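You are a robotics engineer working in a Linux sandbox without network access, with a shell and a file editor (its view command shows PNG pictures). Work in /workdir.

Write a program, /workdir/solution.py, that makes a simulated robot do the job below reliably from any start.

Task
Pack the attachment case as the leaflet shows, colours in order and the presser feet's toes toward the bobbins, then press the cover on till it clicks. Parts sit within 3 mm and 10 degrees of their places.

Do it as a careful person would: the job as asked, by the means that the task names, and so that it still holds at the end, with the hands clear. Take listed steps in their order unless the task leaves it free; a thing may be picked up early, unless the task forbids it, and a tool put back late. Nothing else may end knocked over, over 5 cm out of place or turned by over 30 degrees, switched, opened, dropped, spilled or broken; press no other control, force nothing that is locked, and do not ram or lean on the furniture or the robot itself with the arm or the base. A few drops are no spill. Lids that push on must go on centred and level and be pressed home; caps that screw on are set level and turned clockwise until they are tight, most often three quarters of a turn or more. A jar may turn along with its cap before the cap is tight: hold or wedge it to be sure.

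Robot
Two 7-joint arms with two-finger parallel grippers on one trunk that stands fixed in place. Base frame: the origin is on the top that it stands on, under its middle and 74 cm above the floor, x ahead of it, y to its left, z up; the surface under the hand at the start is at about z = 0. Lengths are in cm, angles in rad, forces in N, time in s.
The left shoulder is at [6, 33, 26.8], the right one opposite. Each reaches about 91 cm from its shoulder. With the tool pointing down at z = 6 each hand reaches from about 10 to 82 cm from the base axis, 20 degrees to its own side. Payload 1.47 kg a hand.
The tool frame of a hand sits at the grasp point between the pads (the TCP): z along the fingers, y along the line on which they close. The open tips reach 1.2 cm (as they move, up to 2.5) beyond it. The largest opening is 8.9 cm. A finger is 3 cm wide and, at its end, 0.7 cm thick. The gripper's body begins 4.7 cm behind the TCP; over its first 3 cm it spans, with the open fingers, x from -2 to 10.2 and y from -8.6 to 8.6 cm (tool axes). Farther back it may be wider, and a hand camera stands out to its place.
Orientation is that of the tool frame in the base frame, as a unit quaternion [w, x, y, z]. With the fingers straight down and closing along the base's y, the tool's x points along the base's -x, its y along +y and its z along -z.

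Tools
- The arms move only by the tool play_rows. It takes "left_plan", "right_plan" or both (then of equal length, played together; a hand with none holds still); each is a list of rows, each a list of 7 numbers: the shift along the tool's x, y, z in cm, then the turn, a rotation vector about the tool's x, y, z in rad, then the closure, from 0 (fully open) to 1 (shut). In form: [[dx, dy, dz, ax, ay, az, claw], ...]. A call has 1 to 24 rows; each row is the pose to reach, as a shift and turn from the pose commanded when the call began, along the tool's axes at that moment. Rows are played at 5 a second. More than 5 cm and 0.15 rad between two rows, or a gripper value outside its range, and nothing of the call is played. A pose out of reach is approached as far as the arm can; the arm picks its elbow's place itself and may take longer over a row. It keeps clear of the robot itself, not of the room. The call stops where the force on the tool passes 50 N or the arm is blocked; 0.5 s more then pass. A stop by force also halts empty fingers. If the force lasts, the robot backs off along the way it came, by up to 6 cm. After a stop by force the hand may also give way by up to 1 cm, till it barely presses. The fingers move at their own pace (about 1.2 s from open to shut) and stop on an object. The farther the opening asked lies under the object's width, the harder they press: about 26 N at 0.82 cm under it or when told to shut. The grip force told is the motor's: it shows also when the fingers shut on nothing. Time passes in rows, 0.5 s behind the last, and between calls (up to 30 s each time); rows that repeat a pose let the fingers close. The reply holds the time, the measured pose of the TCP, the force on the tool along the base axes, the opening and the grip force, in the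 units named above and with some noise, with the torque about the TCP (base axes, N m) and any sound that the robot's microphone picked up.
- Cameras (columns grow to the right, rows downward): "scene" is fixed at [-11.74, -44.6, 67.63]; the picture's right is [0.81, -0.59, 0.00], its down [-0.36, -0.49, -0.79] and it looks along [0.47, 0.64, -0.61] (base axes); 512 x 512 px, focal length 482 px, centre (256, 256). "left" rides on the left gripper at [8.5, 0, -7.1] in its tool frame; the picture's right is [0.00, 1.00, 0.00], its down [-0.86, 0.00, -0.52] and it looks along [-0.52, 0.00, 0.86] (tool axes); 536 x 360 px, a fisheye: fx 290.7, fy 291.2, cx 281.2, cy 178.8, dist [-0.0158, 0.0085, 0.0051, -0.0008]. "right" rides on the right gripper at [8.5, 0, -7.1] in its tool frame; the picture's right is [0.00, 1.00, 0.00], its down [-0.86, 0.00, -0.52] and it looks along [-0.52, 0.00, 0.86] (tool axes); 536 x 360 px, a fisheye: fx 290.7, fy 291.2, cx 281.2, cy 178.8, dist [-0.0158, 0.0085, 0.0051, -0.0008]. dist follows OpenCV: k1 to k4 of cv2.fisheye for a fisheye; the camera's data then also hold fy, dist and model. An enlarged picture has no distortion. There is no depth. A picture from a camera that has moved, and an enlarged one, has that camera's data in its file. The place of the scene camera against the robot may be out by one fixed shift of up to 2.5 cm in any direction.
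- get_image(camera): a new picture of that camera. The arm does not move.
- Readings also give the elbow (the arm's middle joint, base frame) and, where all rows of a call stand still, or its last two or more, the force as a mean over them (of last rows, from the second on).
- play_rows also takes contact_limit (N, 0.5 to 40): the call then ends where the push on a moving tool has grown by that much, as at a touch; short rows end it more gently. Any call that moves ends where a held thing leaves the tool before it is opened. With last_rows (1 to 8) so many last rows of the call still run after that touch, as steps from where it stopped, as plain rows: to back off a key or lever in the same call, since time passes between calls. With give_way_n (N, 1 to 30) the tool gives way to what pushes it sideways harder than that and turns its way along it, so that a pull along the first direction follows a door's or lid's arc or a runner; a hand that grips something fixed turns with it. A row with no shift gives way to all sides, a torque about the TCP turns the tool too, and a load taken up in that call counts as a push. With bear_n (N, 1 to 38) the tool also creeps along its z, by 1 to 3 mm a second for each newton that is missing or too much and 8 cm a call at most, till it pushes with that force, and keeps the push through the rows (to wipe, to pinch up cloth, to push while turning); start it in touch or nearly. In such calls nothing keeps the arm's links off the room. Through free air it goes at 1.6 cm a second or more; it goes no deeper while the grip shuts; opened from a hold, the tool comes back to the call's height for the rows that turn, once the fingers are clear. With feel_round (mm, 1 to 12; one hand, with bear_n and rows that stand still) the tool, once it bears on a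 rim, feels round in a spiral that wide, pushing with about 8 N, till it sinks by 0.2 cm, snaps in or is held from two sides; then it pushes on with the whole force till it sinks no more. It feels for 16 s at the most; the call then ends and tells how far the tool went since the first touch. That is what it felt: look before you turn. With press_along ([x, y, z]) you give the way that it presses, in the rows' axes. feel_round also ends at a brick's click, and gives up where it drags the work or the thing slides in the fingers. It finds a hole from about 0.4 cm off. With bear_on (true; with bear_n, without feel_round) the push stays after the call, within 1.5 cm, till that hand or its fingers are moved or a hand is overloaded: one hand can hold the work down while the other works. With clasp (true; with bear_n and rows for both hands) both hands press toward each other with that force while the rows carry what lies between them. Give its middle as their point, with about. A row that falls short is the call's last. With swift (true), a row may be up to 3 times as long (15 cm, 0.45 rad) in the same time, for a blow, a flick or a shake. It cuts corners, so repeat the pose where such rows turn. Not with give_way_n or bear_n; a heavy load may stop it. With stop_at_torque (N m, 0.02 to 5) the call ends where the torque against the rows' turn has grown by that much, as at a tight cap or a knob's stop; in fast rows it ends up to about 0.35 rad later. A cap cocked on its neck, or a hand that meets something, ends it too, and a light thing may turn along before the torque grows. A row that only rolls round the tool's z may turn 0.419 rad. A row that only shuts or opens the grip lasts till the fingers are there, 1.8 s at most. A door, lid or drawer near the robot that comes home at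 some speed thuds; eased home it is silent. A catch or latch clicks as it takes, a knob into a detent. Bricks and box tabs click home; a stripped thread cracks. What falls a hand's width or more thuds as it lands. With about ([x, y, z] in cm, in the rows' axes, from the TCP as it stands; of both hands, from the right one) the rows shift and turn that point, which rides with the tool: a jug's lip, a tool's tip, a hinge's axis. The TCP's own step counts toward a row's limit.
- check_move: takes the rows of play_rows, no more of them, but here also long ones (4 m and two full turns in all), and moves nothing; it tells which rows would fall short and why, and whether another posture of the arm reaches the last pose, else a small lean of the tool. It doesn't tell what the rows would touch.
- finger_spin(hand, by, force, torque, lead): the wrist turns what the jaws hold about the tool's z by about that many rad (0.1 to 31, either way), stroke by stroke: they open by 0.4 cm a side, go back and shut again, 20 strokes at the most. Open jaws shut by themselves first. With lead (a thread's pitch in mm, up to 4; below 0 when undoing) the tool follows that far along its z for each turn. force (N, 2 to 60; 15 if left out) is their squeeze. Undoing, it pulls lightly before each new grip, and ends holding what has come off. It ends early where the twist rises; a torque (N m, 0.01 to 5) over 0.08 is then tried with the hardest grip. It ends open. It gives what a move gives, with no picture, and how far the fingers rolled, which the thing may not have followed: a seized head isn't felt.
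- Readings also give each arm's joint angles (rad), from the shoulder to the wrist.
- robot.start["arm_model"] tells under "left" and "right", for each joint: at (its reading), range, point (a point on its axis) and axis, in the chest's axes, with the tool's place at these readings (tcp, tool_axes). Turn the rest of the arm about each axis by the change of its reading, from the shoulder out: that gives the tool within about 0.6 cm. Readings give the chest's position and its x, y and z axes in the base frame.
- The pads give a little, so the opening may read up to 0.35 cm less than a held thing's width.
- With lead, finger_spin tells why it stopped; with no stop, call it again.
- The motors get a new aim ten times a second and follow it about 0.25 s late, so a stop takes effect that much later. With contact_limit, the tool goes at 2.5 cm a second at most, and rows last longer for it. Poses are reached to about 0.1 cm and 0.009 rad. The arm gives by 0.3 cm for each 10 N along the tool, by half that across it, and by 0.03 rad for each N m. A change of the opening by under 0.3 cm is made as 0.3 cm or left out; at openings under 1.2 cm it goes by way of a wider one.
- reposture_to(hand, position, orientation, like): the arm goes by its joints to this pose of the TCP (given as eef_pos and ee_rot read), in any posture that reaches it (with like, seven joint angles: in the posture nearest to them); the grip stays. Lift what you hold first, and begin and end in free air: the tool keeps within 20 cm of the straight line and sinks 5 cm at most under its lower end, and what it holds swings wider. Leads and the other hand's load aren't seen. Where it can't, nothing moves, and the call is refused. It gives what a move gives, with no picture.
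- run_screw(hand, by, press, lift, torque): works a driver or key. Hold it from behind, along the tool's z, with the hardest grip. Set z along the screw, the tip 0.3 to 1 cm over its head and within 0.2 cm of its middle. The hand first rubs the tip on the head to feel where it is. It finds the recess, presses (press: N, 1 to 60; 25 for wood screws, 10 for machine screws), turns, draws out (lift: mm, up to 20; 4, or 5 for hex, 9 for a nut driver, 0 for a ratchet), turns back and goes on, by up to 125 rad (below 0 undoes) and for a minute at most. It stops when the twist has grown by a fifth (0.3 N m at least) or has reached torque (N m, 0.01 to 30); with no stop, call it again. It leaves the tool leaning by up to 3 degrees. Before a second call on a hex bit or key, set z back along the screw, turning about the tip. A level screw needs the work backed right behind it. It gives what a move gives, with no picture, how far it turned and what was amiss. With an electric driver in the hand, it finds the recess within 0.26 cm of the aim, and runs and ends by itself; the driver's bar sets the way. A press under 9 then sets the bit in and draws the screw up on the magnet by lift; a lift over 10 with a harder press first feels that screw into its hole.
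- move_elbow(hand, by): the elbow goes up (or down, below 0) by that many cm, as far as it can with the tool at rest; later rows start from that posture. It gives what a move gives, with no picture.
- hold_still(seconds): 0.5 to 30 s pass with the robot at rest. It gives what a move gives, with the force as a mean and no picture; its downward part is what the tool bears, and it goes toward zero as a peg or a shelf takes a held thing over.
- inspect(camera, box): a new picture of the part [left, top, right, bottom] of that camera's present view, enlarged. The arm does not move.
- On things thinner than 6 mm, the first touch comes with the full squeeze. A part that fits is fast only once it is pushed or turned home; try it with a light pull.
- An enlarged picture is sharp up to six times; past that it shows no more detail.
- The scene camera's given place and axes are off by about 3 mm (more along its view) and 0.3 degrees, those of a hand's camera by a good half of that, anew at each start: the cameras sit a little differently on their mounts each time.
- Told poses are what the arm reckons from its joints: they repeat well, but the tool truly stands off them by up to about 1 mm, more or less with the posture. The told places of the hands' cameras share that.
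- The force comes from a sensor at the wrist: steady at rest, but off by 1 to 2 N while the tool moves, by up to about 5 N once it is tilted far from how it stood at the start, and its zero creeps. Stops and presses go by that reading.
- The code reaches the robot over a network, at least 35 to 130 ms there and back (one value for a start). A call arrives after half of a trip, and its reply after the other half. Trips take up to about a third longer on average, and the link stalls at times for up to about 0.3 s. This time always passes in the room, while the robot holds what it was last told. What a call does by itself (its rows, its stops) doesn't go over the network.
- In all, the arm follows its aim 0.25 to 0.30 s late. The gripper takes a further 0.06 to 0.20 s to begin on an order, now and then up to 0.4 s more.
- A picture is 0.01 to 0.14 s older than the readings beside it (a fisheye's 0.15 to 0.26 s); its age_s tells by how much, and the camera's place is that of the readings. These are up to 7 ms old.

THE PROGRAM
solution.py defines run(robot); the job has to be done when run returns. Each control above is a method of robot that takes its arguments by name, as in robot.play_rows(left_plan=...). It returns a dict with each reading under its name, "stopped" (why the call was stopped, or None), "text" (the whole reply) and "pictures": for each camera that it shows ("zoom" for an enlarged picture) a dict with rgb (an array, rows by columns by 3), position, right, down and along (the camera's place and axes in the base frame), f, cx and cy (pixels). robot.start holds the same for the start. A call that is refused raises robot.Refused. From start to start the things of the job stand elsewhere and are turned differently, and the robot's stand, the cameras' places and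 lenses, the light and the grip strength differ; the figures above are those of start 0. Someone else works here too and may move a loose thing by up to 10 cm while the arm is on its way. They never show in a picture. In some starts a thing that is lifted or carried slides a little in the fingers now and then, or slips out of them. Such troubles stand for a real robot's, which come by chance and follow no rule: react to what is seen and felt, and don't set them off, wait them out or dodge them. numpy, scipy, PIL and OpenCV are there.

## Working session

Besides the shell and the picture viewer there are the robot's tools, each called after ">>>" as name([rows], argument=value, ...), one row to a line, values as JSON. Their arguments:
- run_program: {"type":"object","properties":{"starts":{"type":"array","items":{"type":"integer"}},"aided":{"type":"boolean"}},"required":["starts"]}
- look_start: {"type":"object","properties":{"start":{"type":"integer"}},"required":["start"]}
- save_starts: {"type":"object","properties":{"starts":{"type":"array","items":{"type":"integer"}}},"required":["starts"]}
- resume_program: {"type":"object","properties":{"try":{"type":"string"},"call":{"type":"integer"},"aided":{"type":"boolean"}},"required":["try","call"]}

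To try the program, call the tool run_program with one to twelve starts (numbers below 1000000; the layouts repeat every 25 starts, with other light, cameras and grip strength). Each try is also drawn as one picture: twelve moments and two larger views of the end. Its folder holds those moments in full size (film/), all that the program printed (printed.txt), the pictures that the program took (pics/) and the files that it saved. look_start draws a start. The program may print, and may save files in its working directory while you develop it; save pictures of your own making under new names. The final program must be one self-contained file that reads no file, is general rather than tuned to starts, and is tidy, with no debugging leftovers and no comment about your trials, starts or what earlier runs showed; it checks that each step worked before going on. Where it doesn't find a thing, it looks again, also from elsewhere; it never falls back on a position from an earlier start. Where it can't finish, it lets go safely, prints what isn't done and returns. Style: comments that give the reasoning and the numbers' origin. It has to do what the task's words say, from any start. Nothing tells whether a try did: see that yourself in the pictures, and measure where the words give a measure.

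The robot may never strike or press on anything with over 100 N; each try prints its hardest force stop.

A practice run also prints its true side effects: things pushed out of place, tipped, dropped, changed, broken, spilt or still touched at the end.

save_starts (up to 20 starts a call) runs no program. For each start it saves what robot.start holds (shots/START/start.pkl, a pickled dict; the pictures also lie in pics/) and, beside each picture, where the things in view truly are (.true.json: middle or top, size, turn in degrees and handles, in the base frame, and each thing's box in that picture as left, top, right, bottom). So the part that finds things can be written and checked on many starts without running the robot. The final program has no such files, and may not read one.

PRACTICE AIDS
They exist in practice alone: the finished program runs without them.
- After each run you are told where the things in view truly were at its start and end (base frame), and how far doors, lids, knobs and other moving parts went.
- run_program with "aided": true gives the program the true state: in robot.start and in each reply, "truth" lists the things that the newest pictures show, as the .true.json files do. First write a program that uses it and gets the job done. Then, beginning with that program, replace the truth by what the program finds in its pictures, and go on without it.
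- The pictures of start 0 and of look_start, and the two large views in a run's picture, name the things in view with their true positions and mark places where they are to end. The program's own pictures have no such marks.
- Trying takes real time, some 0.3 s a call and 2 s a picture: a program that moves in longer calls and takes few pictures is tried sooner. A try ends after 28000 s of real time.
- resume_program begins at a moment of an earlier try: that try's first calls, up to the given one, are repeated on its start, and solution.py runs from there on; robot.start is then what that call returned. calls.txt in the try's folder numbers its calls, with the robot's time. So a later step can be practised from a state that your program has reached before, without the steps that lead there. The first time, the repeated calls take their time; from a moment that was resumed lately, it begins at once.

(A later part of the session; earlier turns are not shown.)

```bash
cd /workdir && ls && wc -l src/*.py && ls runs | tail -30
```

```text
build.py
dev.py
ed.py
ex
kin_test.py
lib.py
m_case.py
m_case2.py
m_parts.py
m_parts2.py
maps.py
meas.py
meas2.py
mont.py
pics
rep.py
runs
shots
sim.py
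solution.py
src
src_031
src_old
start0
t_blob.py
t_cal.py
t_cal2.py
t_case.py
t_case2.py
t_case3.py
t_clear.py
t_cls.py
t_fall.py
t_fing.py
t_grip.py
t_hand.py
t_held.py
t_heldstat.py
t_leaf.py
t_leaf2.py
t_links.py
t_margins.py
t_odd.py
t_off.py
t_seat.py
t_shift.py
t_short.py
t_span.py
t_study.py
t_survey.py
t_thru.py
t_trace.py
t_tumble.py
t_unused.py
t_wall.py
tmp.py
v
   284 src/a_geom.py
   166 src/b_view.py
   222 src/c_things.py
   246 src/d_arm.py
   302 src/e_room.py
   307 src/f_find.py
   409 src/g_scout.py
   274 src/h_plan.py
   316 src/i_job.py
    15 src/z_debug.py
  2541 total
031_start201
031_start202
031_start204
031_start205
031_start207
031_start208
031_start210
031_start211
031_start217
031_start218
032_start303
032_start306
032_start309
032_start312
032_start314
032_start315
032_start319
032_start320
032_start321
032_start322
032_start323
032_start324
033_start321
033_start403
033_start414
033_start421
033_start423
033_start428
033_start446
033_start448
```

```bash
cd /workdir && cat src/e_room.py
```

```text
# ----------------------------------------------------------------------------
# The room, and ways through it
# ----------------------------------------------------------------------------

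LINK = 7.0  # kept free round the middles of the arm's balls; the housings end 2 cm short of that
NARROW = 5.7  # and at the very least, on the way out of a tight spot
ROW = 2.5  # cm a row in transit, which is 12 cm a second
CLEAR = 8.5  # fingertips this high pass over all that is loose; the cover is the tallest, with 7 cm
TALL = 27.0  # the leaflet's height; whatever else stands on the table is taken to be as tall
HIGH = 36.0  # a TCP this high clears it, wherever it stands
CELL, CORNER, CELLS = 0.5, np.array([-20, -110]), (240, 440)  # the grid of all maps; x runs down the rows


def cell_of(points):
    index = np.rint((points[..., :2] - CORNER) / CELL).astype(int)
    return np.clip(index[..., 0], 0, CELLS[0] - 1), np.clip(index[..., 1], 0, CELLS[1] - 1)


def cell_points(z):
    rows, columns = np.indices(CELLS)
    return np.dstack([rows * CELL + CORNER[0], columns * CELL + CORNER[1], np.full(CELLS, z)])


def disc(radius):
    n = round(radius / CELL)
    return (np.hypot(*np.mgrid[-n:n + 1, -n:n + 1]) < n + 0.5).astype(np.uint8)


def opened(mask, radius):
    """The parts of a map's mask that hold a disc of this radius."""
    return cv2.morphologyEx(mask.astype(np.uint8), cv2.MORPH_OPEN, disc(radius)) > 0


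def stand_shape():
    """The robot's own fixed parts: the mast with its plate, and the arms' columns with their plugs."""
    shape = Shape(1)
    shape.cone(0, 0, 4.9, 4.9, 0, 7)
    shape.box(-3, 0, 18.6, 5, 0, 9.3)
    shape.box(-5, 0, 14.6, 5, 9.3, 60)
    for y in (-33, 33):
        shape.cone(6, y, 6.4, 6.4, 0, 18)
        shape.box(-2, y, 7, 7, 0, 5)
        shape.cone(6, y, 9.5, 9.5, 18, 34)
    return shape


@lru_cache(maxsize=None)
def hand_points(gap, step):
    """Points on the hand, its camera and the wrist, at most step apart on the fingers."""
    bulk = Shape(1)
    bulk.box(7, 0, 7, 8, -10.5, -5.7)
    bulk.cone(0, 0, 5, 5, -22, -13)
    fingers = gripper_shape(gap).skin(step)
    coarse = gripper_shape(gap).skin(1.4)
    return np.vstack([fingers[fingers[:, 2] > -2], coarse[coarse[:, 2] <= -2], bulk.skin(1.8)])


def heights_of(bodies, margin):
    """A map of the highest of the (shape, pose) pairs within margin of each cell."""
    heights = np.zeros(CELLS, np.float32)
    solids = [apply(T, corners) for shape, T in bodies for corners in shape.corners()]
    for solid in sorted(solids, key=lambda points: points[:, 2].max()):
        hull = cv2.convexHull(np.stack(cell_of(solid)[::-1], 1).astype(np.int32))
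        cv2.fillConvexPoly(heights, hull, float(solid[:, 2].max()))
    return cv2.dilate(heights, disc(margin))


def distances(body, points):
    """Distance of each point from a (shape, pose) pair, up to 2 cm."""
    shape, T = body
    local, result = apply(inverse(T), points), np.full(points.shape[:-1], 2.0)
    near = ((local > shape.bounds[0] - 2) & (local < shape.bounds[1] + 2)).all(-1)
    if near.any():
        result[near] = np.minimum(shape.distance(local[near]), 2.0)
    return result


def apply_each(poses, points):
    return points @ poses[:, :3, :3].transpose(0, 2, 1) + poses[:, None, :3, 3]


def rows_through(knots):
    legs = [between(a, b, 1.4 * ROW, 0.14) for a, b in zip(knots, knots[1:]) if abs(a - b).max() > 0.002]
    return sum(legs, []) or knots[-1:]


def level_way(arm, start, joints, goal, bow, turning):
    """Poses a row apart on a line bowed sideways by bow; the wrist turns in the given part of it."""
    t = np.linspace(0, 1, 41)
    a, b = start[:3, 3], goal[:3, 3]
    # A hand that only turns on the spot bows toward or away from the robot.
    aside = unit(np.cross(EZ, b - a + 0.5 * EY))
    points = a + np.outer(t, b - a) + bow * np.outer(np.sin(PI * t), aside)
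    # The last joint tells which way round the wrist stands; it can't pass through pi.
    twist = arm.side * joints[6] + wrap(arm.twist(start) - arm.side * joints[6])
    done = np.interp(t, turning, (0, 1))
    bearing = np.unwrap(np.arctan2(*(points - arm.shoulder)[:, 1::-1].T))
    yaw = bearing + PI + twist + done * (arm.twist(goal) - twist)
    leans = [turn_of(inverse(hand_pose(a, heading(T))) @ T) for T in (start, goal)]
    lean = leans[0] + np.outer(done, leans[1] - leans[0])
    turn = np.hypot(np.diff(yaw), norm(np.diff(lean, axis=0)))
    rows = np.r_[0, np.cumsum(np.maximum(norm(np.diff(points, axis=0)) / ROW, turn / 0.13) + 1e-6)]
    at = np.linspace(0, rows[-1], int(rows[-1]) + 2)
    samples = np.array([np.interp(at, rows, column) for column in np.c_[points, yaw, lean].T]).T
    return np.array([hand_pose(s[:3], s[3]) @ pose(turn=s[4:]) for s in samples])


class Room:
    def __init__(self, arms, things):
        self.arms, self.things = arms, things
        self.stand, self.leaflet, self.clutter = [(stand_shape(), np.eye(4))], [], []
        self.seen, self.bare = np.zeros(CELLS, bool), np.zeros(CELLS, bool)
        # Walls may stand just beyond what the arms now take up, until table is seen farther out.
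        taken = np.vstack([self.balls(arm, arm.joints) for arm in arms])
        self.low, self.high = taken[:, :2].min(0) - LINK, taken[:, :2].max(0) + LINK
        self.low[0] = -np.inf

    @staticmethod
    def balls(arm, joints):
        """The arm's links, and two more balls for the hand."""
        return np.vstack([arm.links(joints), apply(arm.chain(joints)[0], [(3, 0, -8), (0, 0, -3)])])

    def other(self, arm):
        return next(a for a in self.arms if a is not arm)

    def fixed(self):
        return self.stand + self.leaflet + self.clutter

    def loose(self, but=()):
        return [(thing.body, thing.T) for thing in self.things if thing.T is not None and thing not in but]

    def within_walls(self, points):
        """Distance of each point from the nearest wall."""
        return np.minimum(points[..., :2] - self.low, self.high - points[..., :2]).min(-1)

    def widen(self, chart):
        """Moves the walls out to the table's visible edge, less 1 cm for the blur."""
        table = chart.main_table()[:, :2]
        if (self.within_walls(table) > 0).any():
            self.low, self.high = np.minimum(self.low, table.min(0) + 1), np.maximum(self.high, table.max(0) - 1)

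    def take_in(self, chart):
        self.seen |= chart.seen
        self.bare |= opened(chart.table, 1.5)
        self.widen(chart)

    def mark_clutter(self):
        """Boxes over all that is larger than a part and was never seen as table."""
        points, shape = cell_points(0), Shape(1)
        # Behind x = 15 the robot's own body is in the pictures, and the table ends.
        unknown = opened(self.seen & ~self.bare & (self.within_walls(points) > 0) & (points[..., 0] > 15), 4)
        for row in range(0, CELLS[0], 8):
            ends = np.flatnonzero(np.diff(np.r_[0, unknown[row:row + 8].any(0), 0])) * CELL + CORNER[1]
            for y0, y1 in ends.reshape(-1, 2):
                shape.box((row + 4) * CELL + CORNER[0], (y0 + y1) / 2, 8 * CELL, y1 - y0, 0, TALL)
        self.clutter = [(shape, np.eye(4))] if shape.solids else []
        log("clutter", len(shape.solids), shape.solids and shape.bounds)  # DBG

    def in_sight(self, point, eye):
        """Whether a point is over the table, which ends 10 cm behind the mast, and no fixed thing hides it."""
        line = np.linspace(point, eye, 60)
        return (point[0] > -10 and self.within_walls(point) > -1
                and all(distances(body, line).min() > 0 for body in self.fixed()))

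    def clearances(self, points, but):
        """Least distance of the points from the walls and from each body, up to 2 cm."""
        return np.array([min(self.within_walls(points).min(), 2.0)]
                        + [distances(body, points).min() for body in self.fixed() + self.loose(but)])

    def elbow_room(self, arm, postures, alone):
        """Least distance of the arm's balls from the walls, the table, the other arm and each tall thing.

        If it is to be alone, only the other arm's shoulder counts: the rest can get out of the way.
        """
        balls, other = np.array([self.balls(arm, joints) for joints in postures]), self.other(arm)
        links, others = balls[:, :-2], self.balls(other, other.joints)[:1 if alone else None]
        # The robot itself keeps its arms apart, so here their balls may touch.
        apart = norm(balls[..., None, :] - others).min() - 4.5
        gaps = [self.within_walls(links).min(), links[..., 2].min() - 1.5, apart]
        gaps += [shape.distance(apply(inverse(T), links)).min() for shape, T in self.leaflet + self.clutter]
        return np.array(gaps)

    def posture(self, arm, T):
        """The arm's joint angles at T, if it reaches there and has room; else None."""
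        joints = arm.posture(T)
        # With the sixth joint near 0 the wrist is stretched straight, and can't bend sideways.
        if joints is None or joints[5] < 0.2:
            return None
        return joints if self.elbow_room(arm, [joints], True).min() >= LINK else None

    def rollout(self, arm, joints, poses, alone=False):
        """The joint angles after the poses; None if the arm can't follow or would come near something."""
        postures = [joints]
        for T in poses:
            joints = arm.solve(postures[-1], T)
            # Near a singular posture a small step of the tool swings the joints far.
            if joints is None or abs(joints - postures[-1]).max() > 0.4:
                self.why = ("ik", len(postures), len(poses), postures[-1].round(2))  # DBG
                return None
            postures.append(joints)
            if arm.sag(joints) > WANDERED and (top := arm.posture(T)) is not None:
                postures.append(top)
        # An arm that is close to something to begin with may use up a little of its spare to get away.
        start = self.elbow_room(arm, postures[:1], alone)
        least = np.minimum(np.clip(NARROW, start - 0.7, start - 0.1), LINK)
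        self.why = ("room", self.elbow_room(arm, postures, alone).round(1), least.round(1))  # DBG
        return postures[-1] if (self.elbow_room(arm, postures, alone) >= least).all() else None

    def route(self, arm, start, joints, goal, points, floor, but=(), alone=False):
        """The poses of a way from start to goal and the joint angles at its end, or None.

        The hand's and its load's points stay above floor, and 1 cm above the loose things that they
        pass over. Of the bowed ways and the timings of the wrist's turn the shortest and lowest wins.
        """
        if not self.hand_passes([goal], points, but):
            return None
        heights = np.maximum(heights_of(self.loose(but), 1.5) + 1.0, floor)
        ways = []
        for bow, turning in product((0, 7, -7, 15, -15, 26, -26), ((0, 1), (0, 0.35), (0.65, 1), (0.35, 0.65))):
            poses = level_way(arm, start, joints, goal, bow, turning)
            placed = apply_each(poses, points)
            lack = np.maximum((heights[cell_of(placed)] - placed[..., 2]).max(1), 0)
            for least in (0, 10, 28):
                # The arm lags by a row or two and cuts corners, so it rises that much sooner.
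                lift = maximum_filter1d(np.maximum(lack, least - placed[..., 2].min(1)), 5, mode="nearest")
                if least == 0 or least > max(floor, placed[..., 2].min()):
                    ways.append((len(poses) + 0.15 * lift.sum() + lift.max(), poses, lift))
        ways = (rows_through([start, *(shifted(T, z * EZ) for T, z in zip(poses, lift)), goal])
                for _, poses, lift in sorted(ways, key=first))
        for rows in islice((rows for rows in ways if self.hand_passes([start] + rows, points, but)), 10):
            end = self.rollout(arm, joints, rows, alone)
            if end is not None:
                return rows, end
            log("rollout failed", self.why)  # DBG
        log("no route", arm.name, start[:3, 3].round(1), goal[:3, 3].round(1), joints)  # DBG
        return None

    def hand_passes(self, poses, points, but):
        """Whether the points keep 1 cm from walls and fixed things; less only near an end that is closer."""
        poses = np.array(poses)
        placed = apply_each(poses, points)
        free = np.min([self.within_walls(placed)] + [distances(body, placed) for body in self.fixed()], axis=(0, 2))
        ends = [free[i] - 0.1 + 0.1 * norm(poses[:, :3, 3] - poses[i, :3, 3]) for i in (0, -1)]
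        if free[-1] < 0.05 or (free < np.minimum(np.minimum(*ends), 1.0)).any():
            return False
        # The last rows come down among the loose things.
        return all(distances(body, placed[-3:]).min() > 0.1 for body in self.loose(but))

    @staticmethod
    def rise(arm):
        """Takes an empty hand out from among the things, so that it can open and turn freely."""
        lack = CLEAR - apply(arm.T, hand_points(round(arm.gap, 1), 1.0))[:, 2].min()
        if lack > 0.3:
            arm.go(shifted(arm.T, lack * EZ), ROW)

    def way_to(self, arm, goal, floor=CLEAR, alone=False):
        """The rows that take an empty hand, wide open, to goal; or None."""
        way = self.route(arm, arm.T, arm.joints, goal, hand_points(OPEN, 1.0), floor, alone=alone)
        return way and way[0]

    def travel(self, arm, goal, floor=CLEAR):
        """Goes to goal if there is a way, and if there is room to raise the elbow there, as the next move will."""
        return self.posture(arm, goal) is not None and self.steer(arm, goal, floor)

    def steer(self, arm, goal, floor):
        """Goes to goal if there is a way."""
        self.rise(arm)
        arm.raise_elbow()
        rows = self.way_to(arm, goal, floor)
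        if rows is None or not arm.would_follow(rows):
            return False
        arm.asked, arm.parked = OPEN, False
        arm.sweep(rows)
        return True

    def back_off(self, arm, goal):
        """Takes the hand upright into the open, 40 cm from its shoulder, and turns it there as it is at goal."""
        way = unit((goal[:3, 3] - arm.shoulder) * (1, 1, 0))
        stand = arm.over(arm.shoulder * (1, 1, 0) + 40 * way + 16 * EZ, arm.twist(goal), 0)
        return abs(stand - arm.T).max() > 0.3 and self.travel(arm, stand)

    def parking_places(self, arm):
        """Poses out of the other arm's way: as far aside as the walls allow, and off the space over the case."""
        case, space, places = self.things[0], Shape(1), []
        space.box(0, 0, 21, 14.6, 0, HIGH)
        # A hand that is high up and near makes the elbow lean back; by a wall it has to be far out or low.
        for bearing, (reach, z) in product((1.0, 0.6, 0.2, -0.1, -0.3, -0.5), ((40, HIGH), (52, HIGH), (38, 14))):
            way = np.array([np.cos(bearing), arm.side * np.sin(bearing), 0])
            T = arm.over(arm.shoulder * (1, 1, 0) + reach * way + z * EZ, 0, 0)
            if (joints := self.posture(arm, T)) is not None:
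                # Turning aside swings the shoulder's housing forward. At 11 cm it leaves room for the other hand.
                clear = 11 if case.T is None else space.distance(apply(inverse(case.T), self.balls(arm, joints))).min()
                places.append((-min(int(clear), 11), T))
        return [T for _, T in sorted(places, key=first)]

    def park(self, arm):
        if not arm.parked and any(self.travel(arm, T) for T in self.parking_places(arm)):
            arm.raise_elbow()
            log("parked", arm.name, arm.T[:3, 3], "%.1f" % arm.bearing(arm.T))  # DBG
        arm.parked = True
```

```bash
cd /workdir && cat src/h_plan.py
```

```text
# ----------------------------------------------------------------------------
# Choosing an arm, a grip and a way
# ----------------------------------------------------------------------------

SPARES = (1.4, 0.7)  # by how much the jaws are wider than a part when they take it; the second in tight places
LOOSE = 0.6  # and when they let go of it in its seat
HOVER = 4.5  # the hand looks from this far back before it takes something
TILTS = (-0.5, 0.95)  # beyond these the camera, or the wrist, comes within 2 cm of the fingertips' level
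LOW = 2.0  # things are carried this high over the table: clear of the case, yet with little to fall

# tool: the tool's pose in the part's frame. put: the hand's tilt when it sets the part down.
Grip = namedtuple("Grip", "cost tool width put spare", defaults=SPARES[:1])
Plan = namedtuple("Plan", "arm part grip goal")


def own_grips(part, tilts=(0,)):
    """The grips on a part's own holds, each in a list of its own. Into its seat it goes with an upright one."""
    for (rank, (direction, width)), tilt in product(enumerate(part.holds), tilts):
        # A finger's end is taken for a square of 3 cm whose lowest corner is at the pinch's height.
        middle = part.pinch + 1.5 * (np.cos(tilt) + abs(np.sin(tilt))) * EZ
        for yaw in np.arange(12) * PI / 6 if direction is None else (direction - PI / 2, direction + PI / 2):
            tool = hand_pose(middle, yaw, tilt) @ pose((-part.shown, 0, 1.5 - tip_reach(width)))
            yield [Grip(3 * rank + 8 * abs(tilt), tool, width, tilt)]


def closing_lines(part):
    """The directions, square to a part's faces and not far from level, in which the jaws can close on it."""
    x, y, z = part.T[:3, :3].T
    if not part.round:
        lines = [x, y, z]
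    elif abs(z[2]) > 0.95:
        lines = [np.cos(angle) * x + np.sin(angle) * y for angle in np.arange(6) * PI / 6]
    else:
        lines = [unit(np.cross(z, EZ)), z]
    # Of three square directions, one is always within 0.62 rad of level.
    return [sign * line for line in lines if abs(line[2]) < np.sin(0.62) for sign in (1, -1)]


def pinched(points):
    """Width, middle and a cost for how poorly the jaws would hold; None if they wouldn't.

    The points are a part's, in the tool's axes from between the fingertips.
    """
    inside = np.minimum(1.5 - abs(points[:, 0]), -points[:, 2])
    swept, held = points[inside > -0.1], points[inside > 0.15]
    if not len(held):
        return None
    # The widest place has to lie well within the pads and on both sides alike, or the part is squeezed out.
    low, high = swept[:, 1].min(), swept[:, 1].max()
    sides = [{*map(tuple, np.rint(held[abs(held[:, 1] - y) < 0.04, ::2] / 0.25))} for y in (low, high)]
    patch = np.array([*sides[0] & sides[1]]) * 0.25
    if len(patch) < 3 or not 0.7 < high - low < OPEN - SPARES[0]:
        return None
    # The fingertips are rounded, and ride off what is less than about 5 mm between them.
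    return high - low, (low + high) / 2, 12 / len(patch) + 30 * max(0.5 + patch[:, 1].min(), 0)


def table_grips(part):
    """Grips with which a part, however it lies, can be set down elsewhere and as near upright as may be.

    For each way of turning the hand they come as a list. The wrist tips the part about the
    line on which the jaws close; from near upright it then drops onto its base by itself.
    """
    skin = apply(part.T, part.body.skin(0.12))
    heights = {part.body.lowest(part.T) + z for z in (0.2, 0.5, 0.8, 1.2)}
    fingers = gripper_shape(2.0)
    for line, tilt in product(closing_lines(part), (0, 0.45, 0.9, TILTS[0])):
        jaws = upright(0, 0, 0, np.arctan2(-line[0], line[1])) @ pose(turn=np.arcsin(line[2]) * EX)
        R = jaws @ pose(turn=(PI + tilt) * EY)
        ups = [sign * R[:3, :3].T @ part.T[:3, 2] for sign in ((1, -1) if part.on_peg else (1,))]
        puts = [np.clip(np.arctan2(up[0], -up[2]), *TILTS) for up in ups]
        askew, put = min((np.arccos(np.clip(up @ (np.sin(t), 0, -np.cos(t)), -1, 1)), t) for up, t in zip(ups, puts))
        corner = fingers.lowest(R @ pose((0, 0, -tip_reach(2.0))))
        grips = []
        for height, aside in product(heights, np.arange(-2, 2.1, 0.5)):
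            tips = shifted(R, part.place * (1, 1, 0) + aside * unit(np.cross(line, EZ)) + (height - corner) * EZ)
            if patch := pinched(apply(inverse(tips), skin)):
                width, middle, weak = patch
                tool = inverse(part.T) @ tips @ pose((0, middle, -tip_reach(width)))
                grip = Grip(0, tool, width, put)
                fall = part.body.lowest(put_down(part, grip, np.zeros(3), 0))
                if gripper_shape(width + SPARES[0]).lowest(part.T @ tool) > 0.1:
                    cost = weak + 8 * askew + 2 * abs(tilt) + 8 * abs(line[2]) + 3 * fall + 0.3 * abs(aside)
                    grips.append(grip._replace(cost=cost))
        yield grips


def put_down(part, grip, place, yaw):
    """The part's pose over a place when it, or a fingertip, just touches the table."""
    tool = hand_pose((0, 0, 0), yaw, grip.put)
    T = tool @ inverse(grip.tool)
    lowest = min(part.body.lowest(T), gripper_shape(grip.width).lowest(tool))
    return shifted(T, place - apply(T, part.middle) * (1, 1, 0) - lowest * EZ)


def load_points(part, grip):
    """Points on the hand and what it holds, in the tool frame."""
    return np.vstack([hand_points(round(grip.width, 1), 1.0), apply(inverse(grip.tool), part.body.skin(0.8))])


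def lifted(tool):
    """Where a carry starts and ends: 1.2 cm up, and farther back if the hand leans to get under something."""
    return shifted(backed(tool, 3 * (PI - lean_of(tool))), 1.2 * EZ)


class Planner:
    def __init__(self, scout):
        self.scout, self.room = scout, scout.room

    def crowding(self, tool, gap, but):
        """A cost for little room round the hand on its way in; infinite under 1.2 mm."""
        points = hand_points(round(gap, 1), 0.4)
        free = self.room.clearances(np.vstack([apply(backed(tool, cm), points) for cm in (0, HOVER / 2, HOVER)]), but)
        return np.inf if free.min() < 0.12 else 6 * (np.maximum(1.2 - free, 0) ** 2).sum()

    @staticmethod
    def strain(arm, tool):
        """A cost for a wrist near its stop and an arm near its limits, 17 and 71 cm from shoulder to wrist."""
        twist, reach = abs(arm.twist(tool)), norm(apply(tool, -24.7 * EZ) - arm.shoulder)
        if twist > 2.9 or not 17 < reach < 71:
            return np.inf
        return 4 * max(twist - 2, 0) ** 2 + 0.3 * max(26 - reach, reach - 60, 0)

    def takes(self, part, grip_lists, beside):
        """(cost, arm, grip, joint angles) for the best grip of each list that there is room for, the best first."""
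        takes = []
        for grips in grip_lists:
            best = Grip(np.inf, None, 0, 0)
            grips = [g._replace(cost=g.cost + 3 * i, spare=spare) for g in grips for i, spare in enumerate(SPARES)]
            for grip in sorted(grips, key=first):
                if grip.cost < best.cost:
                    cost = grip.cost + self.crowding(part.T @ grip.tool, grip.width + grip.spare, [part, *beside])
                    best = min(best, grip._replace(cost=cost), key=first)
            for arm in self.room.arms if best.cost < np.inf else ():
                take = part.T @ best.tool
                # A grip that has failed at this place is tried again only after the others.
                offs = [inverse(T) @ take for T in part.failed]
                failures = sum(norm(off[:3, 3]) < 2 and norm(turn_of(off)) < 0.4 for off in offs)
                effort = self.strain(arm, take) + 0.3 * abs(arm.twist(take) - arm.twist(arm.T)) + 2 * arm.parked
                cost = best.cost + effort + 5 * failures
                if cost < np.inf and (joints := self.room.posture(arm, take)) is not None:
                    takes.append((cost, arm, best, joints))
        return sorted(takes, key=first)

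    def gives(self, arm, part, grip, goals):
        """(cost, plan) for each of the (cost, goal) pairs at which the arm can let go."""
        for cost, goal in goals:
            give = goal @ grip.tool
            cost += self.strain(arm, give) + 0.5 * abs(arm.twist(give) - arm.twist(part.T @ grip.tool))
            if cost < np.inf and self.room.posture(arm, give) is not None:
                cost += self.crowding(give, grip.width + LOOSE, [part, self.scout.case])
                if cost < np.inf:
                    yield cost, Plan(arm, part, grip, goal)

    def seats(self, part):
        """The (cost, goal) pairs of a part's seat: all turns in which it looks the same."""
        turns = np.arange(0, 2 * PI - 0.1, part.alike or PI / 2)
        return [(0, self.scout.case.T @ part.seat @ pose(turn=turn * EZ)) for turn in turns]

    def free_places(self, arm, part):
        """Three places on bare table, with the most room round them, from which some arm can bring the part home."""
        def space(taken):
            return CELL * cv2.distanceTransform((~taken).astype(np.uint8), cv2.DIST_L2, 5)

        def reaches(some_arm, points):
            # Between these distances from the shoulder the hand can tilt either way.
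            return abs(norm(points[..., :2] - some_arm.shoulder[:2]) - 44) < 13

        points, heights = cell_points(0), heights_of(self.room.fixed() + self.room.loose([part]), 0)
        room = np.minimum(space((heights > 0) | ~self.room.bare) - norm(part.body.bounds[1][:2]), 7)
        # The hand needs more room by tall things than by parts.
        room = np.minimum(room, np.minimum(space(heights > CLEAR), self.room.within_walls(points)) - 9)
        over_seat = apply(self.scout.case.T @ part.seat, part.pinch + 2 * EZ)
        packers = [a for a in self.room.arms if self.room.posture(a, a.over(over_seat, 0, 0)) is not None]
        worth = room - 0.05 * norm(points - part.place) - 8 * ~np.any([reaches(a, points) for a in packers], 0)
        # If it has to be moved again, its earlier places were no good.
        worth -= 4 * sum(norm(points - stop) < 8 for stop in part.stops)
        worth[~reaches(arm, points) | (points[..., 0] < 18) | (room < 1)] = -np.inf
        places = []
        while len(places) < 3 and worth.max() > -np.inf:
            places.append(points[np.unravel_index(worth.argmax(), CELLS)])
            worth[norm(points - places[-1]) < 5] = -np.inf
        return places

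    @staticmethod
    def table_goals(arm, part, grip, places):
        """(cost, goal) pairs at the places. A part that will fall over again is turned, for a better next grip."""
        goals = []
        for (rank, place), twist in product(enumerate(places), (0, 1.0, -1.0, 2.0, -2.0)):
            goal = put_down(part, grip, place, arm.bearing(pose(place)) + PI + twist)
            unturned = abs(twist - arm.twist(part.T @ grip.tool)) < 1.4
            goals.append((rank + 3 * (unturned and 0.7 < lean_of(goal) < PI - 0.7 * part.on_peg), goal))
        return goals

    def over(self, plan):
        """Where the carry ends: a seat is looked at from above what is packed round it."""
        give = plan.goal @ plan.grip.tool
        if not self.scout.on_case(plan.goal[:3, 3]):
            return lifted(give)
        return shifted(give, (5.5 if plan.part is self.scout.cover else 3.0) * EZ)

    def carry(self, plan, take, joints, alone=False):
        """The rows from the take to over the goal, if the arm can also go down there; else None."""
        arm, part, grip, goal = plan
        rows = between(take, lifted(take), 0.7)
        joints = self.room.rollout(arm, joints, rows, alone)
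        if joints is None:
            return None
        way = self.room.route(arm, rows[-1], joints, self.over(plan), load_points(part, grip), LOW, [part], alone)
        if way is None or self.room.rollout(arm, way[1], between(way[0][-1], goal @ grip.tool, 3), alone) is None:
            return None
        return rows + way[0]

    def approach(self, plan, joints):
        """The rows to where the hand looks before it takes the part, if all the plan holds and the robot agrees."""
        arm, part, grip, goal = plan
        # The other arm is sent aside only for a plan that could work.
        if not self.room.other(arm).parked and not self.carry(plan, part.T @ grip.tool, joints, alone=True):
            return None
        self.scout.activate(arm)
        take, points = part.T @ grip.tool, hand_points(round(grip.width + grip.spare, 1), 1.0)
        onward = self.carry(plan, take, joints)
        if onward is None:
            return None
        # By a wall there may be no room to turn the hand, so the second try starts from the open.
        for retry in (False, True):
            if retry and not self.room.back_off(arm, take):
                break
            self.room.rise(arm)
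            arm.raise_elbow()
            way = self.room.route(arm, arm.T, arm.joints, backed(take, HOVER), points, CLEAR, [part])
            if way and arm.would_follow(way[0], [take], onward, [goal @ grip.tool]):
                return way[0]
        return None

    def choose(self, options):
        """The best of the (cost, plan, joint angles) that holds up, with the rows to its start; or None."""
        failed = []
        for _, plan, joints in sorted(options, key=first):
            cost = _  # DBG
            # What failed twice with an arm and a grip is likely their fault.
            if len(failed) < 20 and sum(arm is plan.arm and grip is plan.grip for arm, grip in failed) < 2:
                way = self.approach(plan, joints)
                log("option", plan.arm.name, plan.part.name, "cost %.1f" % cost, "w %.2f" % plan.grip.width, plan.grip.spare, "lean %.2f put %.2f" % (PI - lean_of(plan.part.T @ plan.grip.tool), plan.grip.put), "twists %.2f %.2f" % (plan.arm.twist(plan.part.T @ plan.grip.tool), plan.arm.twist(plan.goal @ plan.grip.tool)), "goal", plan.goal[:3, 3].round(1), way and len(way))  # DBG
                if way:
                    return plan, way
                failed.append((plan.arm, plan.grip))
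        return None

    def to_seat(self, part):
        takes = self.takes(part, own_grips(part), ()) if part.standing else []
        return self.choose([(cost + more, plan, joints) for cost, arm, grip, joints in takes
                            for more, plan in self.gives(arm, part, grip, self.seats(part))])

    def to_table(self, part):
        places = {arm: self.free_places(arm, part) for arm in self.room.arms}
        # The cover can only be taken by its handle. Within 23 cm of a shoulder the hand has to lean for that.
        grips = own_grips(part, (0, 0.3, -0.3, 0.6, TILTS[0], 0.85)) if part is self.scout.cover else table_grips(part)
        options = []
        for cost, arm, grip, joints in self.takes(part, grips, ())[:12]:
            goals = self.table_goals(arm, part, grip, places[arm])
            options += [(cost + more, plan, joints) for more, plan in self.gives(arm, part, grip, goals)]
        return self.choose(options)

    def in_the_way(self, part):
        """The neighbours without which the part could be taken, the nearest first."""
        if part is self.scout.cover:
            return []
        near = [p for p in self.scout.parts if p is not part and p.T is not None and norm(p.place - part.place) < 7]
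        near.sort(key=lambda p: norm(p.place - part.place))
        grips = list(table_grips(part))
        return [p for p in near if self.takes(part, grips, [p])] or near
```

```bash
cd /workdir && cat src/i_job.py
```

```text
# ----------------------------------------------------------------------------
# The job
# ----------------------------------------------------------------------------

SQUEEZE = 0.8  # asked under a part's width, this gives the full 26 N
PATIENCE = 24  # steps for one thing; one that lands upside down after a slip takes about eight


class Job:
    def __init__(self, robot):
        self.arms = [Arm(robot, name) for name in ("left", "right")]
        _ST["arms"] = self.arms  # DBG
        self.scout = Scout(self.arms)
        self.room, self.planner = self.scout.room, Planner(self.scout)
        self.parts, self.cover, self.case = self.scout.parts, self.scout.cover, self.scout.case
        self.load = None  # the plan whose part is in the hand
        self.blocked = None  # the part for which a neighbour was taken away; it has to go first
        self.reviewed = False

    def begin(self):
        tag("start")  # DBG
        for arm in self.arms:
            self.room.take_in(Chart(arm.view(arm.robot.start["pictures"][arm.name])))
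            arm.go(shifted(arm.T, (HIGH - arm.T[2, 3]) * EZ), 4.5)
        self.scout.survey()

    def work(self):
        """Takes step after step, each chosen from what is known by then."""
        while (thing := self.next_thing()) is not None:
            thing.steps += 1
            try:
                self.step(thing)
            except Mishap as trouble:
                print(f"{thing.name}: {trouble}")
                log("MISHAP", thing.name, trouble)  # DBG
                self.recover(thing)

    def next_thing(self):
        due = sorted((part for part in self.parts if not part.packed), key=lambda part: part is not self.blocked)
        due = due or [self.cover]
        if self.case.T is None:
            due = [self.case]
        return next((thing for thing in due if not thing.packed and thing.steps < PATIENCE), None)

    def step(self, thing):
        log("==", thing.name, thing.T is not None and thing.place.round(2))  # DBG
        if thing.T is None:
            self.look_for(thing)
        elif thing is self.cover and self.scout.covered():
            self.shift_cover()
        elif thing is self.cover and not self.reviewed:
            self.scout.review()
            self.reviewed = all(part.packed for part in self.parts)
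        elif choice := self.planner.to_seat(thing):
            self.move(choice, self.seat)
        else:
            # No one grip does it: it lies on its side, in a tight place, or out of the packing arm's reach.
            self.move(self.planner.to_table(thing) or self.make_room(thing), self.set_down)

    def look_for(self, thing):
        if not self.scout.search(thing):
            # It may have been taken for another part, so those are looked for afresh; three rounds are enough.
            for part in self.parts:
                if not part.packed and part.hue == thing.hue:
                    part.lose()
            thing.steps += PATIENCE // 3
            print(f"{thing.name}: it was not found")

    def shift_cover(self):
        """A cover that fell into its seat only needs pressing; else it is taken off, and the parts are checked anew."""
        choice = self.planner.to_table(self.cover) or self.make_room(self.cover)
        # With one side on the foam a corner is 0.57 cm up.
        if self.scout.off_seat(self.cover, self.cover.T) > 0.45:
            self.move(choice, self.set_down)
        elif plan := self.pick(*choice):
            self.cover.packed = self.press(plan.arm)
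            if not self.cover.packed:
                raise Mishap("it does not click home")
            self.release(plan, LOOSE, 3.5)

    def make_room(self, part):
        for neighbour in self.planner.in_the_way(part):
            if choice := self.planner.to_table(neighbour):
                # It may lean on the neighbour, so it is looked at afresh.
                self.blocked = part
                part.lose()
                return choice
        part.lose()
        part.steps += PATIENCE // 8
        raise Mishap("no arm can take it where it lies")

    def recover(self, thing):
        """Empties the hand, and looks whether things round the thing are still as they were."""
        self.reviewed = False
        for arm in self.arms:
            # One that found no way round the case tries again; more may be known of the room by now.
            arm.calibrated &= arm.mount is not MOUNT
        try:
            if self.load:
                self.put_away(self.load)
            if thing.T is not None:
                for arm in islice(self.scout.visit(self.scout.around(thing.place * (1, 1, 0), 30)), 1):
                    self.scout.look_round(arm, [])
        except Mishap as trouble:
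            print(f"{thing.name}: {trouble}")
            log("MISHAP in recovery", thing.name, trouble)  # DBG

    # --- taking, carrying and setting down

    def move(self, choice, let_go):
        plan = self.pick(*choice)
        if plan:
            self.bring(plan)
            let_go(plan)

    def pick(self, plan, way):
        """Takes hold of the part; returns the plan with the grip as it came out, or None to plan anew."""
        arm, part, grip, _ = plan
        arm.asked = min(grip.width + grip.spare, OPEN)
        arm.sweep(way)
        arm.raise_elbow()
        before, T = part.T, self.scout.see_again(arm, part)
        if T is None:
            part.lose()
            raise Mishap("it is not where it was")
        part.T, take = T, T @ grip.tool
        if norm(turn_of(inverse(before) @ T)) > 0.35 or self.planner.crowding(take, arm.asked, [part]) == np.inf:
            log("replan")  # DBG
            return None
        part.failed.append(take)
        arm.go(backed(take, HOVER - 1))
        if arm.feel(take, 0.5, 5):
            arm.go(backed(take, HOVER))
            raise Mishap("the fingers met something on their way down")
        arm.set_gap(grip.width - SQUEEZE)
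        log("gripped", arm.gap, (inverse(take) @ arm.T)[:3, 3], arm.force)  # DBG
        # The pads give, so the opening reads about 1 mm under the width.
        if abs(arm.gap + 0.1 - grip.width) > 0.4:
            self.release(plan, grip.spare, HOVER)
            part.lose()
            raise Mishap("the jaws did not close on it as they should")
        part.failed.pop()
        part.packed = False
        self.reviewed &= part is self.cover
        # The jaws have drawn it to their middle, and square if they close on flat sides.
        tool = grip.tool @ pose((inverse(take) @ arm.T)[:3, 3] * (1, 0, 1))
        self.load = plan._replace(grip=grip._replace(tool=tool))
        return self.load

    def loaded(self, move, *arguments):
        """Makes a move, and goes on only if the jaws are still held apart by their load."""
        arm, part, grip, _ = self.load
        try:
            return move(*arguments)
        finally:
            part.T = arm.T @ inverse(grip.tool)
            if arm.gap < grip.width - 0.6 or "left the tool" in (arm.stopped or ""):
                log("DROP", part.name, part.place, arm.gap)  # DBG
                self.load = None
                part.lose()
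                arm.set_gap(grip.width + LOOSE)
                raise Mishap("it slipped out of the fingers")

    def bring(self, plan):
        way = self.planner.carry(plan, plan.arm.T, plan.arm.joints)
        if way is None:
            plan.part.failed.append(plan.arm.T)
            raise Mishap("no way was found to carry it")
        log("carry", len(way), "top %.1f" % (max(T[2, 3] for T in way) - plan.arm.T[2, 3]))  # DBG
        self.loaded(plan.arm.sweep, way)

    def release(self, plan, spare, back):
        self.load = None
        plan.arm.set_gap(plan.grip.width + spare)
        plan.arm.go(backed(plan.arm.T, back), 1.2)

    def set_down(self, plan):
        arm, part, grip, goal = plan
        self.loaded(arm.feel, shifted(goal @ grip.tool, -0.3 * EZ), 0.2, 3)
        log("set down", (part.T - goal)[:3, 3], "lean %.2f" % lean_of(part.T), "fall %.2f" % part.body.lowest(part.T))  # DBG
        part.stops.append(part.place)
        if part.standing and abs(part.body.lowest(part.T)) < 0.3:
            part.T = upright(*part.T[:2, 3], 0, yaw_of(part.T))
        else:
            part.lose()
        self.release(plan, SPARES[0], HOVER)

    def put_away(self, plan):
        """Sets the load down on a free place or, if there is no way to one, on what is under it."""
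        arm, part, grip, _ = plan
        places = self.planner.free_places(arm, part) if self.case.T is not None else []
        goals = self.planner.table_goals(arm, part, grip, places)
        for _, away in sorted(self.planner.gives(arm, part, grip, goals), key=first):
            if way := self.planner.carry(away, arm.T, arm.joints):
                self.loaded(arm.sweep, way)
                self.set_down(away)
                break
        else:
            self.loaded(arm.feel, shifted(arm.T, -part.body.lowest(part.T) * EZ), 0.3, 3)
            self.release(plan, LOOSE, HOVER)
        # It may have sat otherwise in the fingers than was thought.
        part.lose()

    # --- into the seat

    def seat(self, plan):
        """Feels the load down into its seat, anew from a fresh look if it lands on the rim, and lets go."""
        arm, part, _, goal = plan
        on_case = inverse(self.case.T) @ self.scout.seat_for(part, goal)
        # How far above its seat a thing meets the peg's tip, the pocket's rim or, for the cover, the foam's edge.
        rim = (PEG_TOP if part.on_peg else FOAM_TOP) - part.seat[2, 3]
        nudge = 0.15 if part is self.cover else POCKET_PLAY
        # The arm's scatter alone lands it on the rim now and then; only later tries assume that the look is off.
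        for x, y in ((0, 0), (0, 0), (-1, 0), (1, 0), (0, -1), (0, 1)):
            held = self.look_at_seat(plan._replace(goal=self.case.T @ on_case))
            target = self.case.T @ on_case @ inverse(held) @ pose((x * nudge, y * nudge, 0))
            if part is self.cover:
                # It is put in line while its rim is still above the oil bottle's tip.
                self.loaded(arm.go, shifted(target, 4.8 * EZ))
            self.loaded(arm.go, shifted(target, (rim + 0.3) * EZ))
            self.loaded(arm.feel, shifted(target, -0.4 * EZ), 0.1, 2.5)
            # One picture tells the case's height to 0.5 mm, the arm knows the table's to 0.3 mm.
            short = arm.T[2, 3] - target[2, 3] + 0.7 * self.case.T[2, 3]
            log("probe", part.name, "short %.2f" % short, "side", (arm.T - target)[:2, 3], arm.force)  # DBG
            if short < rim / 2 and (part is not self.cover or self.press(arm)):
                break
            self.loaded(arm.go, self.planner.over(plan._replace(goal=self.case.T @ on_case)), 1.0)
        else:
            raise Mishap("it does not go into its seat")
        part.T = self.case.T @ on_case
        self.release(plan, LOOSE, 3.5)
        if part is self.cover:
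            part.packed = True
            return
        tag(("after", part.name, part.T))  # DBG
        if not self.scout.in_seat(part, arm.zoom(part.place, 3.5)):
            self.scout.study(part)

    def look_at_seat(self, plan):
        """Finds the case, and the load's pose in the tool frame, from one stand: so the arm's errors cancel."""
        arm, part, grip, goal = plan
        tag(("seat", part.name, inverse(grip.tool)))  # DBG
        view = arm.zoom(goal[:3, 3], 14 if part is self.cover else 8)
        view.screens.append((part.shape, part.T))
        # The cover's two tinted walls leave only about half of the case's edges to be seen.
        least, exact = (0.28, False) if part is self.cover else (0.45, True)
        if not self.scout.fit_case(view, self.case.T, least, exact):
            self.loaded(arm.go, shifted(arm.T, 12 * EZ))
            if not self.scout.find_case(arm, arm.look()):
                # Until the hand is empty, the case's last place is the best guess of what to keep off.
                self.put_away(plan)
                self.case.lose()
            raise Mishap("the case is not where it was")
        tag(("held", part.name, inverse(grip.tool)))  # DBG
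        if part is not self.cover:
            view = arm.zoom(part.place, 3)
        del view.screens[1:]
        pads = arm.T @ pose((0, 0, tip_reach(grip.width) - 0.6))
        spin = 0.1 if part.round and part.alike else 0.004
        # As gripped it can only be off along the pads; slid in them it is lower, and may be tipped. One picture
        # tells the two apart only by the size, so the second has to fit clearly better, the more so if it isn't lower.
        along, lower = (0.15, 0.08, 0.01, 0.004, 0.006, spin), (0.012, 0.08, 0.4, 0.004, 0.15, spin)
        gripped = [fit(part.shape, shifted(part.T, x * pads[:3, 0]), [view], along, 0.08, pads)
                   for x in (0, -0.12, 0.12)]
        slid = [fit(part.shape, shifted(part.T, -z * EZ), [view], lower, 0.1, pads) for z in (0, 0.2, 0.45)]
        fits = [(0, T) for T in gripped] + [(0.03 if (part.T - T)[2, 3] > 0.13 else 0.08, T) for T in slid]
        score, T = max(((support(part.shape, T, view) - handicap, T) for handicap, T in fits), key=first)
        D = inverse(pads) @ T @ inverse(part.T) @ pads  # DBG
        log("held fit", view.n, "%.2f" % score, D[:3, 3], turn_of(D))  # DBG
        # Of the cover's faint rim, which is half of its edges, little may show.
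        if score < (0.38 if part is self.cover else 0.45) or lean_of(T) > 0.15:
            raise Mishap("it has turned in the fingers")
        return inverse(arm.T) @ T

    @staticmethod
    def press(arm):
        """Whether the cover is fast after pressing."""
        arm.heard = ""
        # Push fits take up to 45 N. The arm's lag adds 7 N to a limit, so the second press passes that.
        for newtons in (28, 40):
            # The arm gives by up to 0.5 cm for each 10 N, and the fingers slide until their tips bear on the top.
            arm.feel(shifted(arm.T, -2.8 * EZ), 0.15, newtons)
            log("press", newtons, arm.T[:3, 3], arm.force, arm.heard, arm.stopped)  # DBG
            if "snap" in arm.heard or "click" in arm.heard:
                return True
        # One that was home already doesn't click. A light pull tells: the cover weighs 1 N, with the full case 7 N.
        arm.go(shifted(arm.T, 0.6 * EZ), 0.2)
        fast = arm.force[2] < -4
        log("pull", arm.force)  # DBG
        arm.feel(shifted(arm.T, -1.0 * EZ), 0.1, 2.5)
        return fast

    def finish(self):
        """Lets go of what is held, and takes both hands up and aside."""
        for arm in self.arms:
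            try:
                if self.load:
                    self.put_away(self.load)
                self.room.rise(arm)
                self.room.park(arm)
            except Mishap as trouble:
                print(f"{arm.name} arm: {trouble}")


def run(robot):
    job = Job(robot)
    try:
        job.begin()
        job.work()
    except Mishap as trouble:
        print("Given up:", trouble)
    job.finish()
    undone = [part.name for part in job.parts if not part.packed] + ["cover"] * (not job.cover.packed)
    print("Not done: " + ", ".join(undone) if undone else "All parts are packed, and the cover has clicked home.")
```

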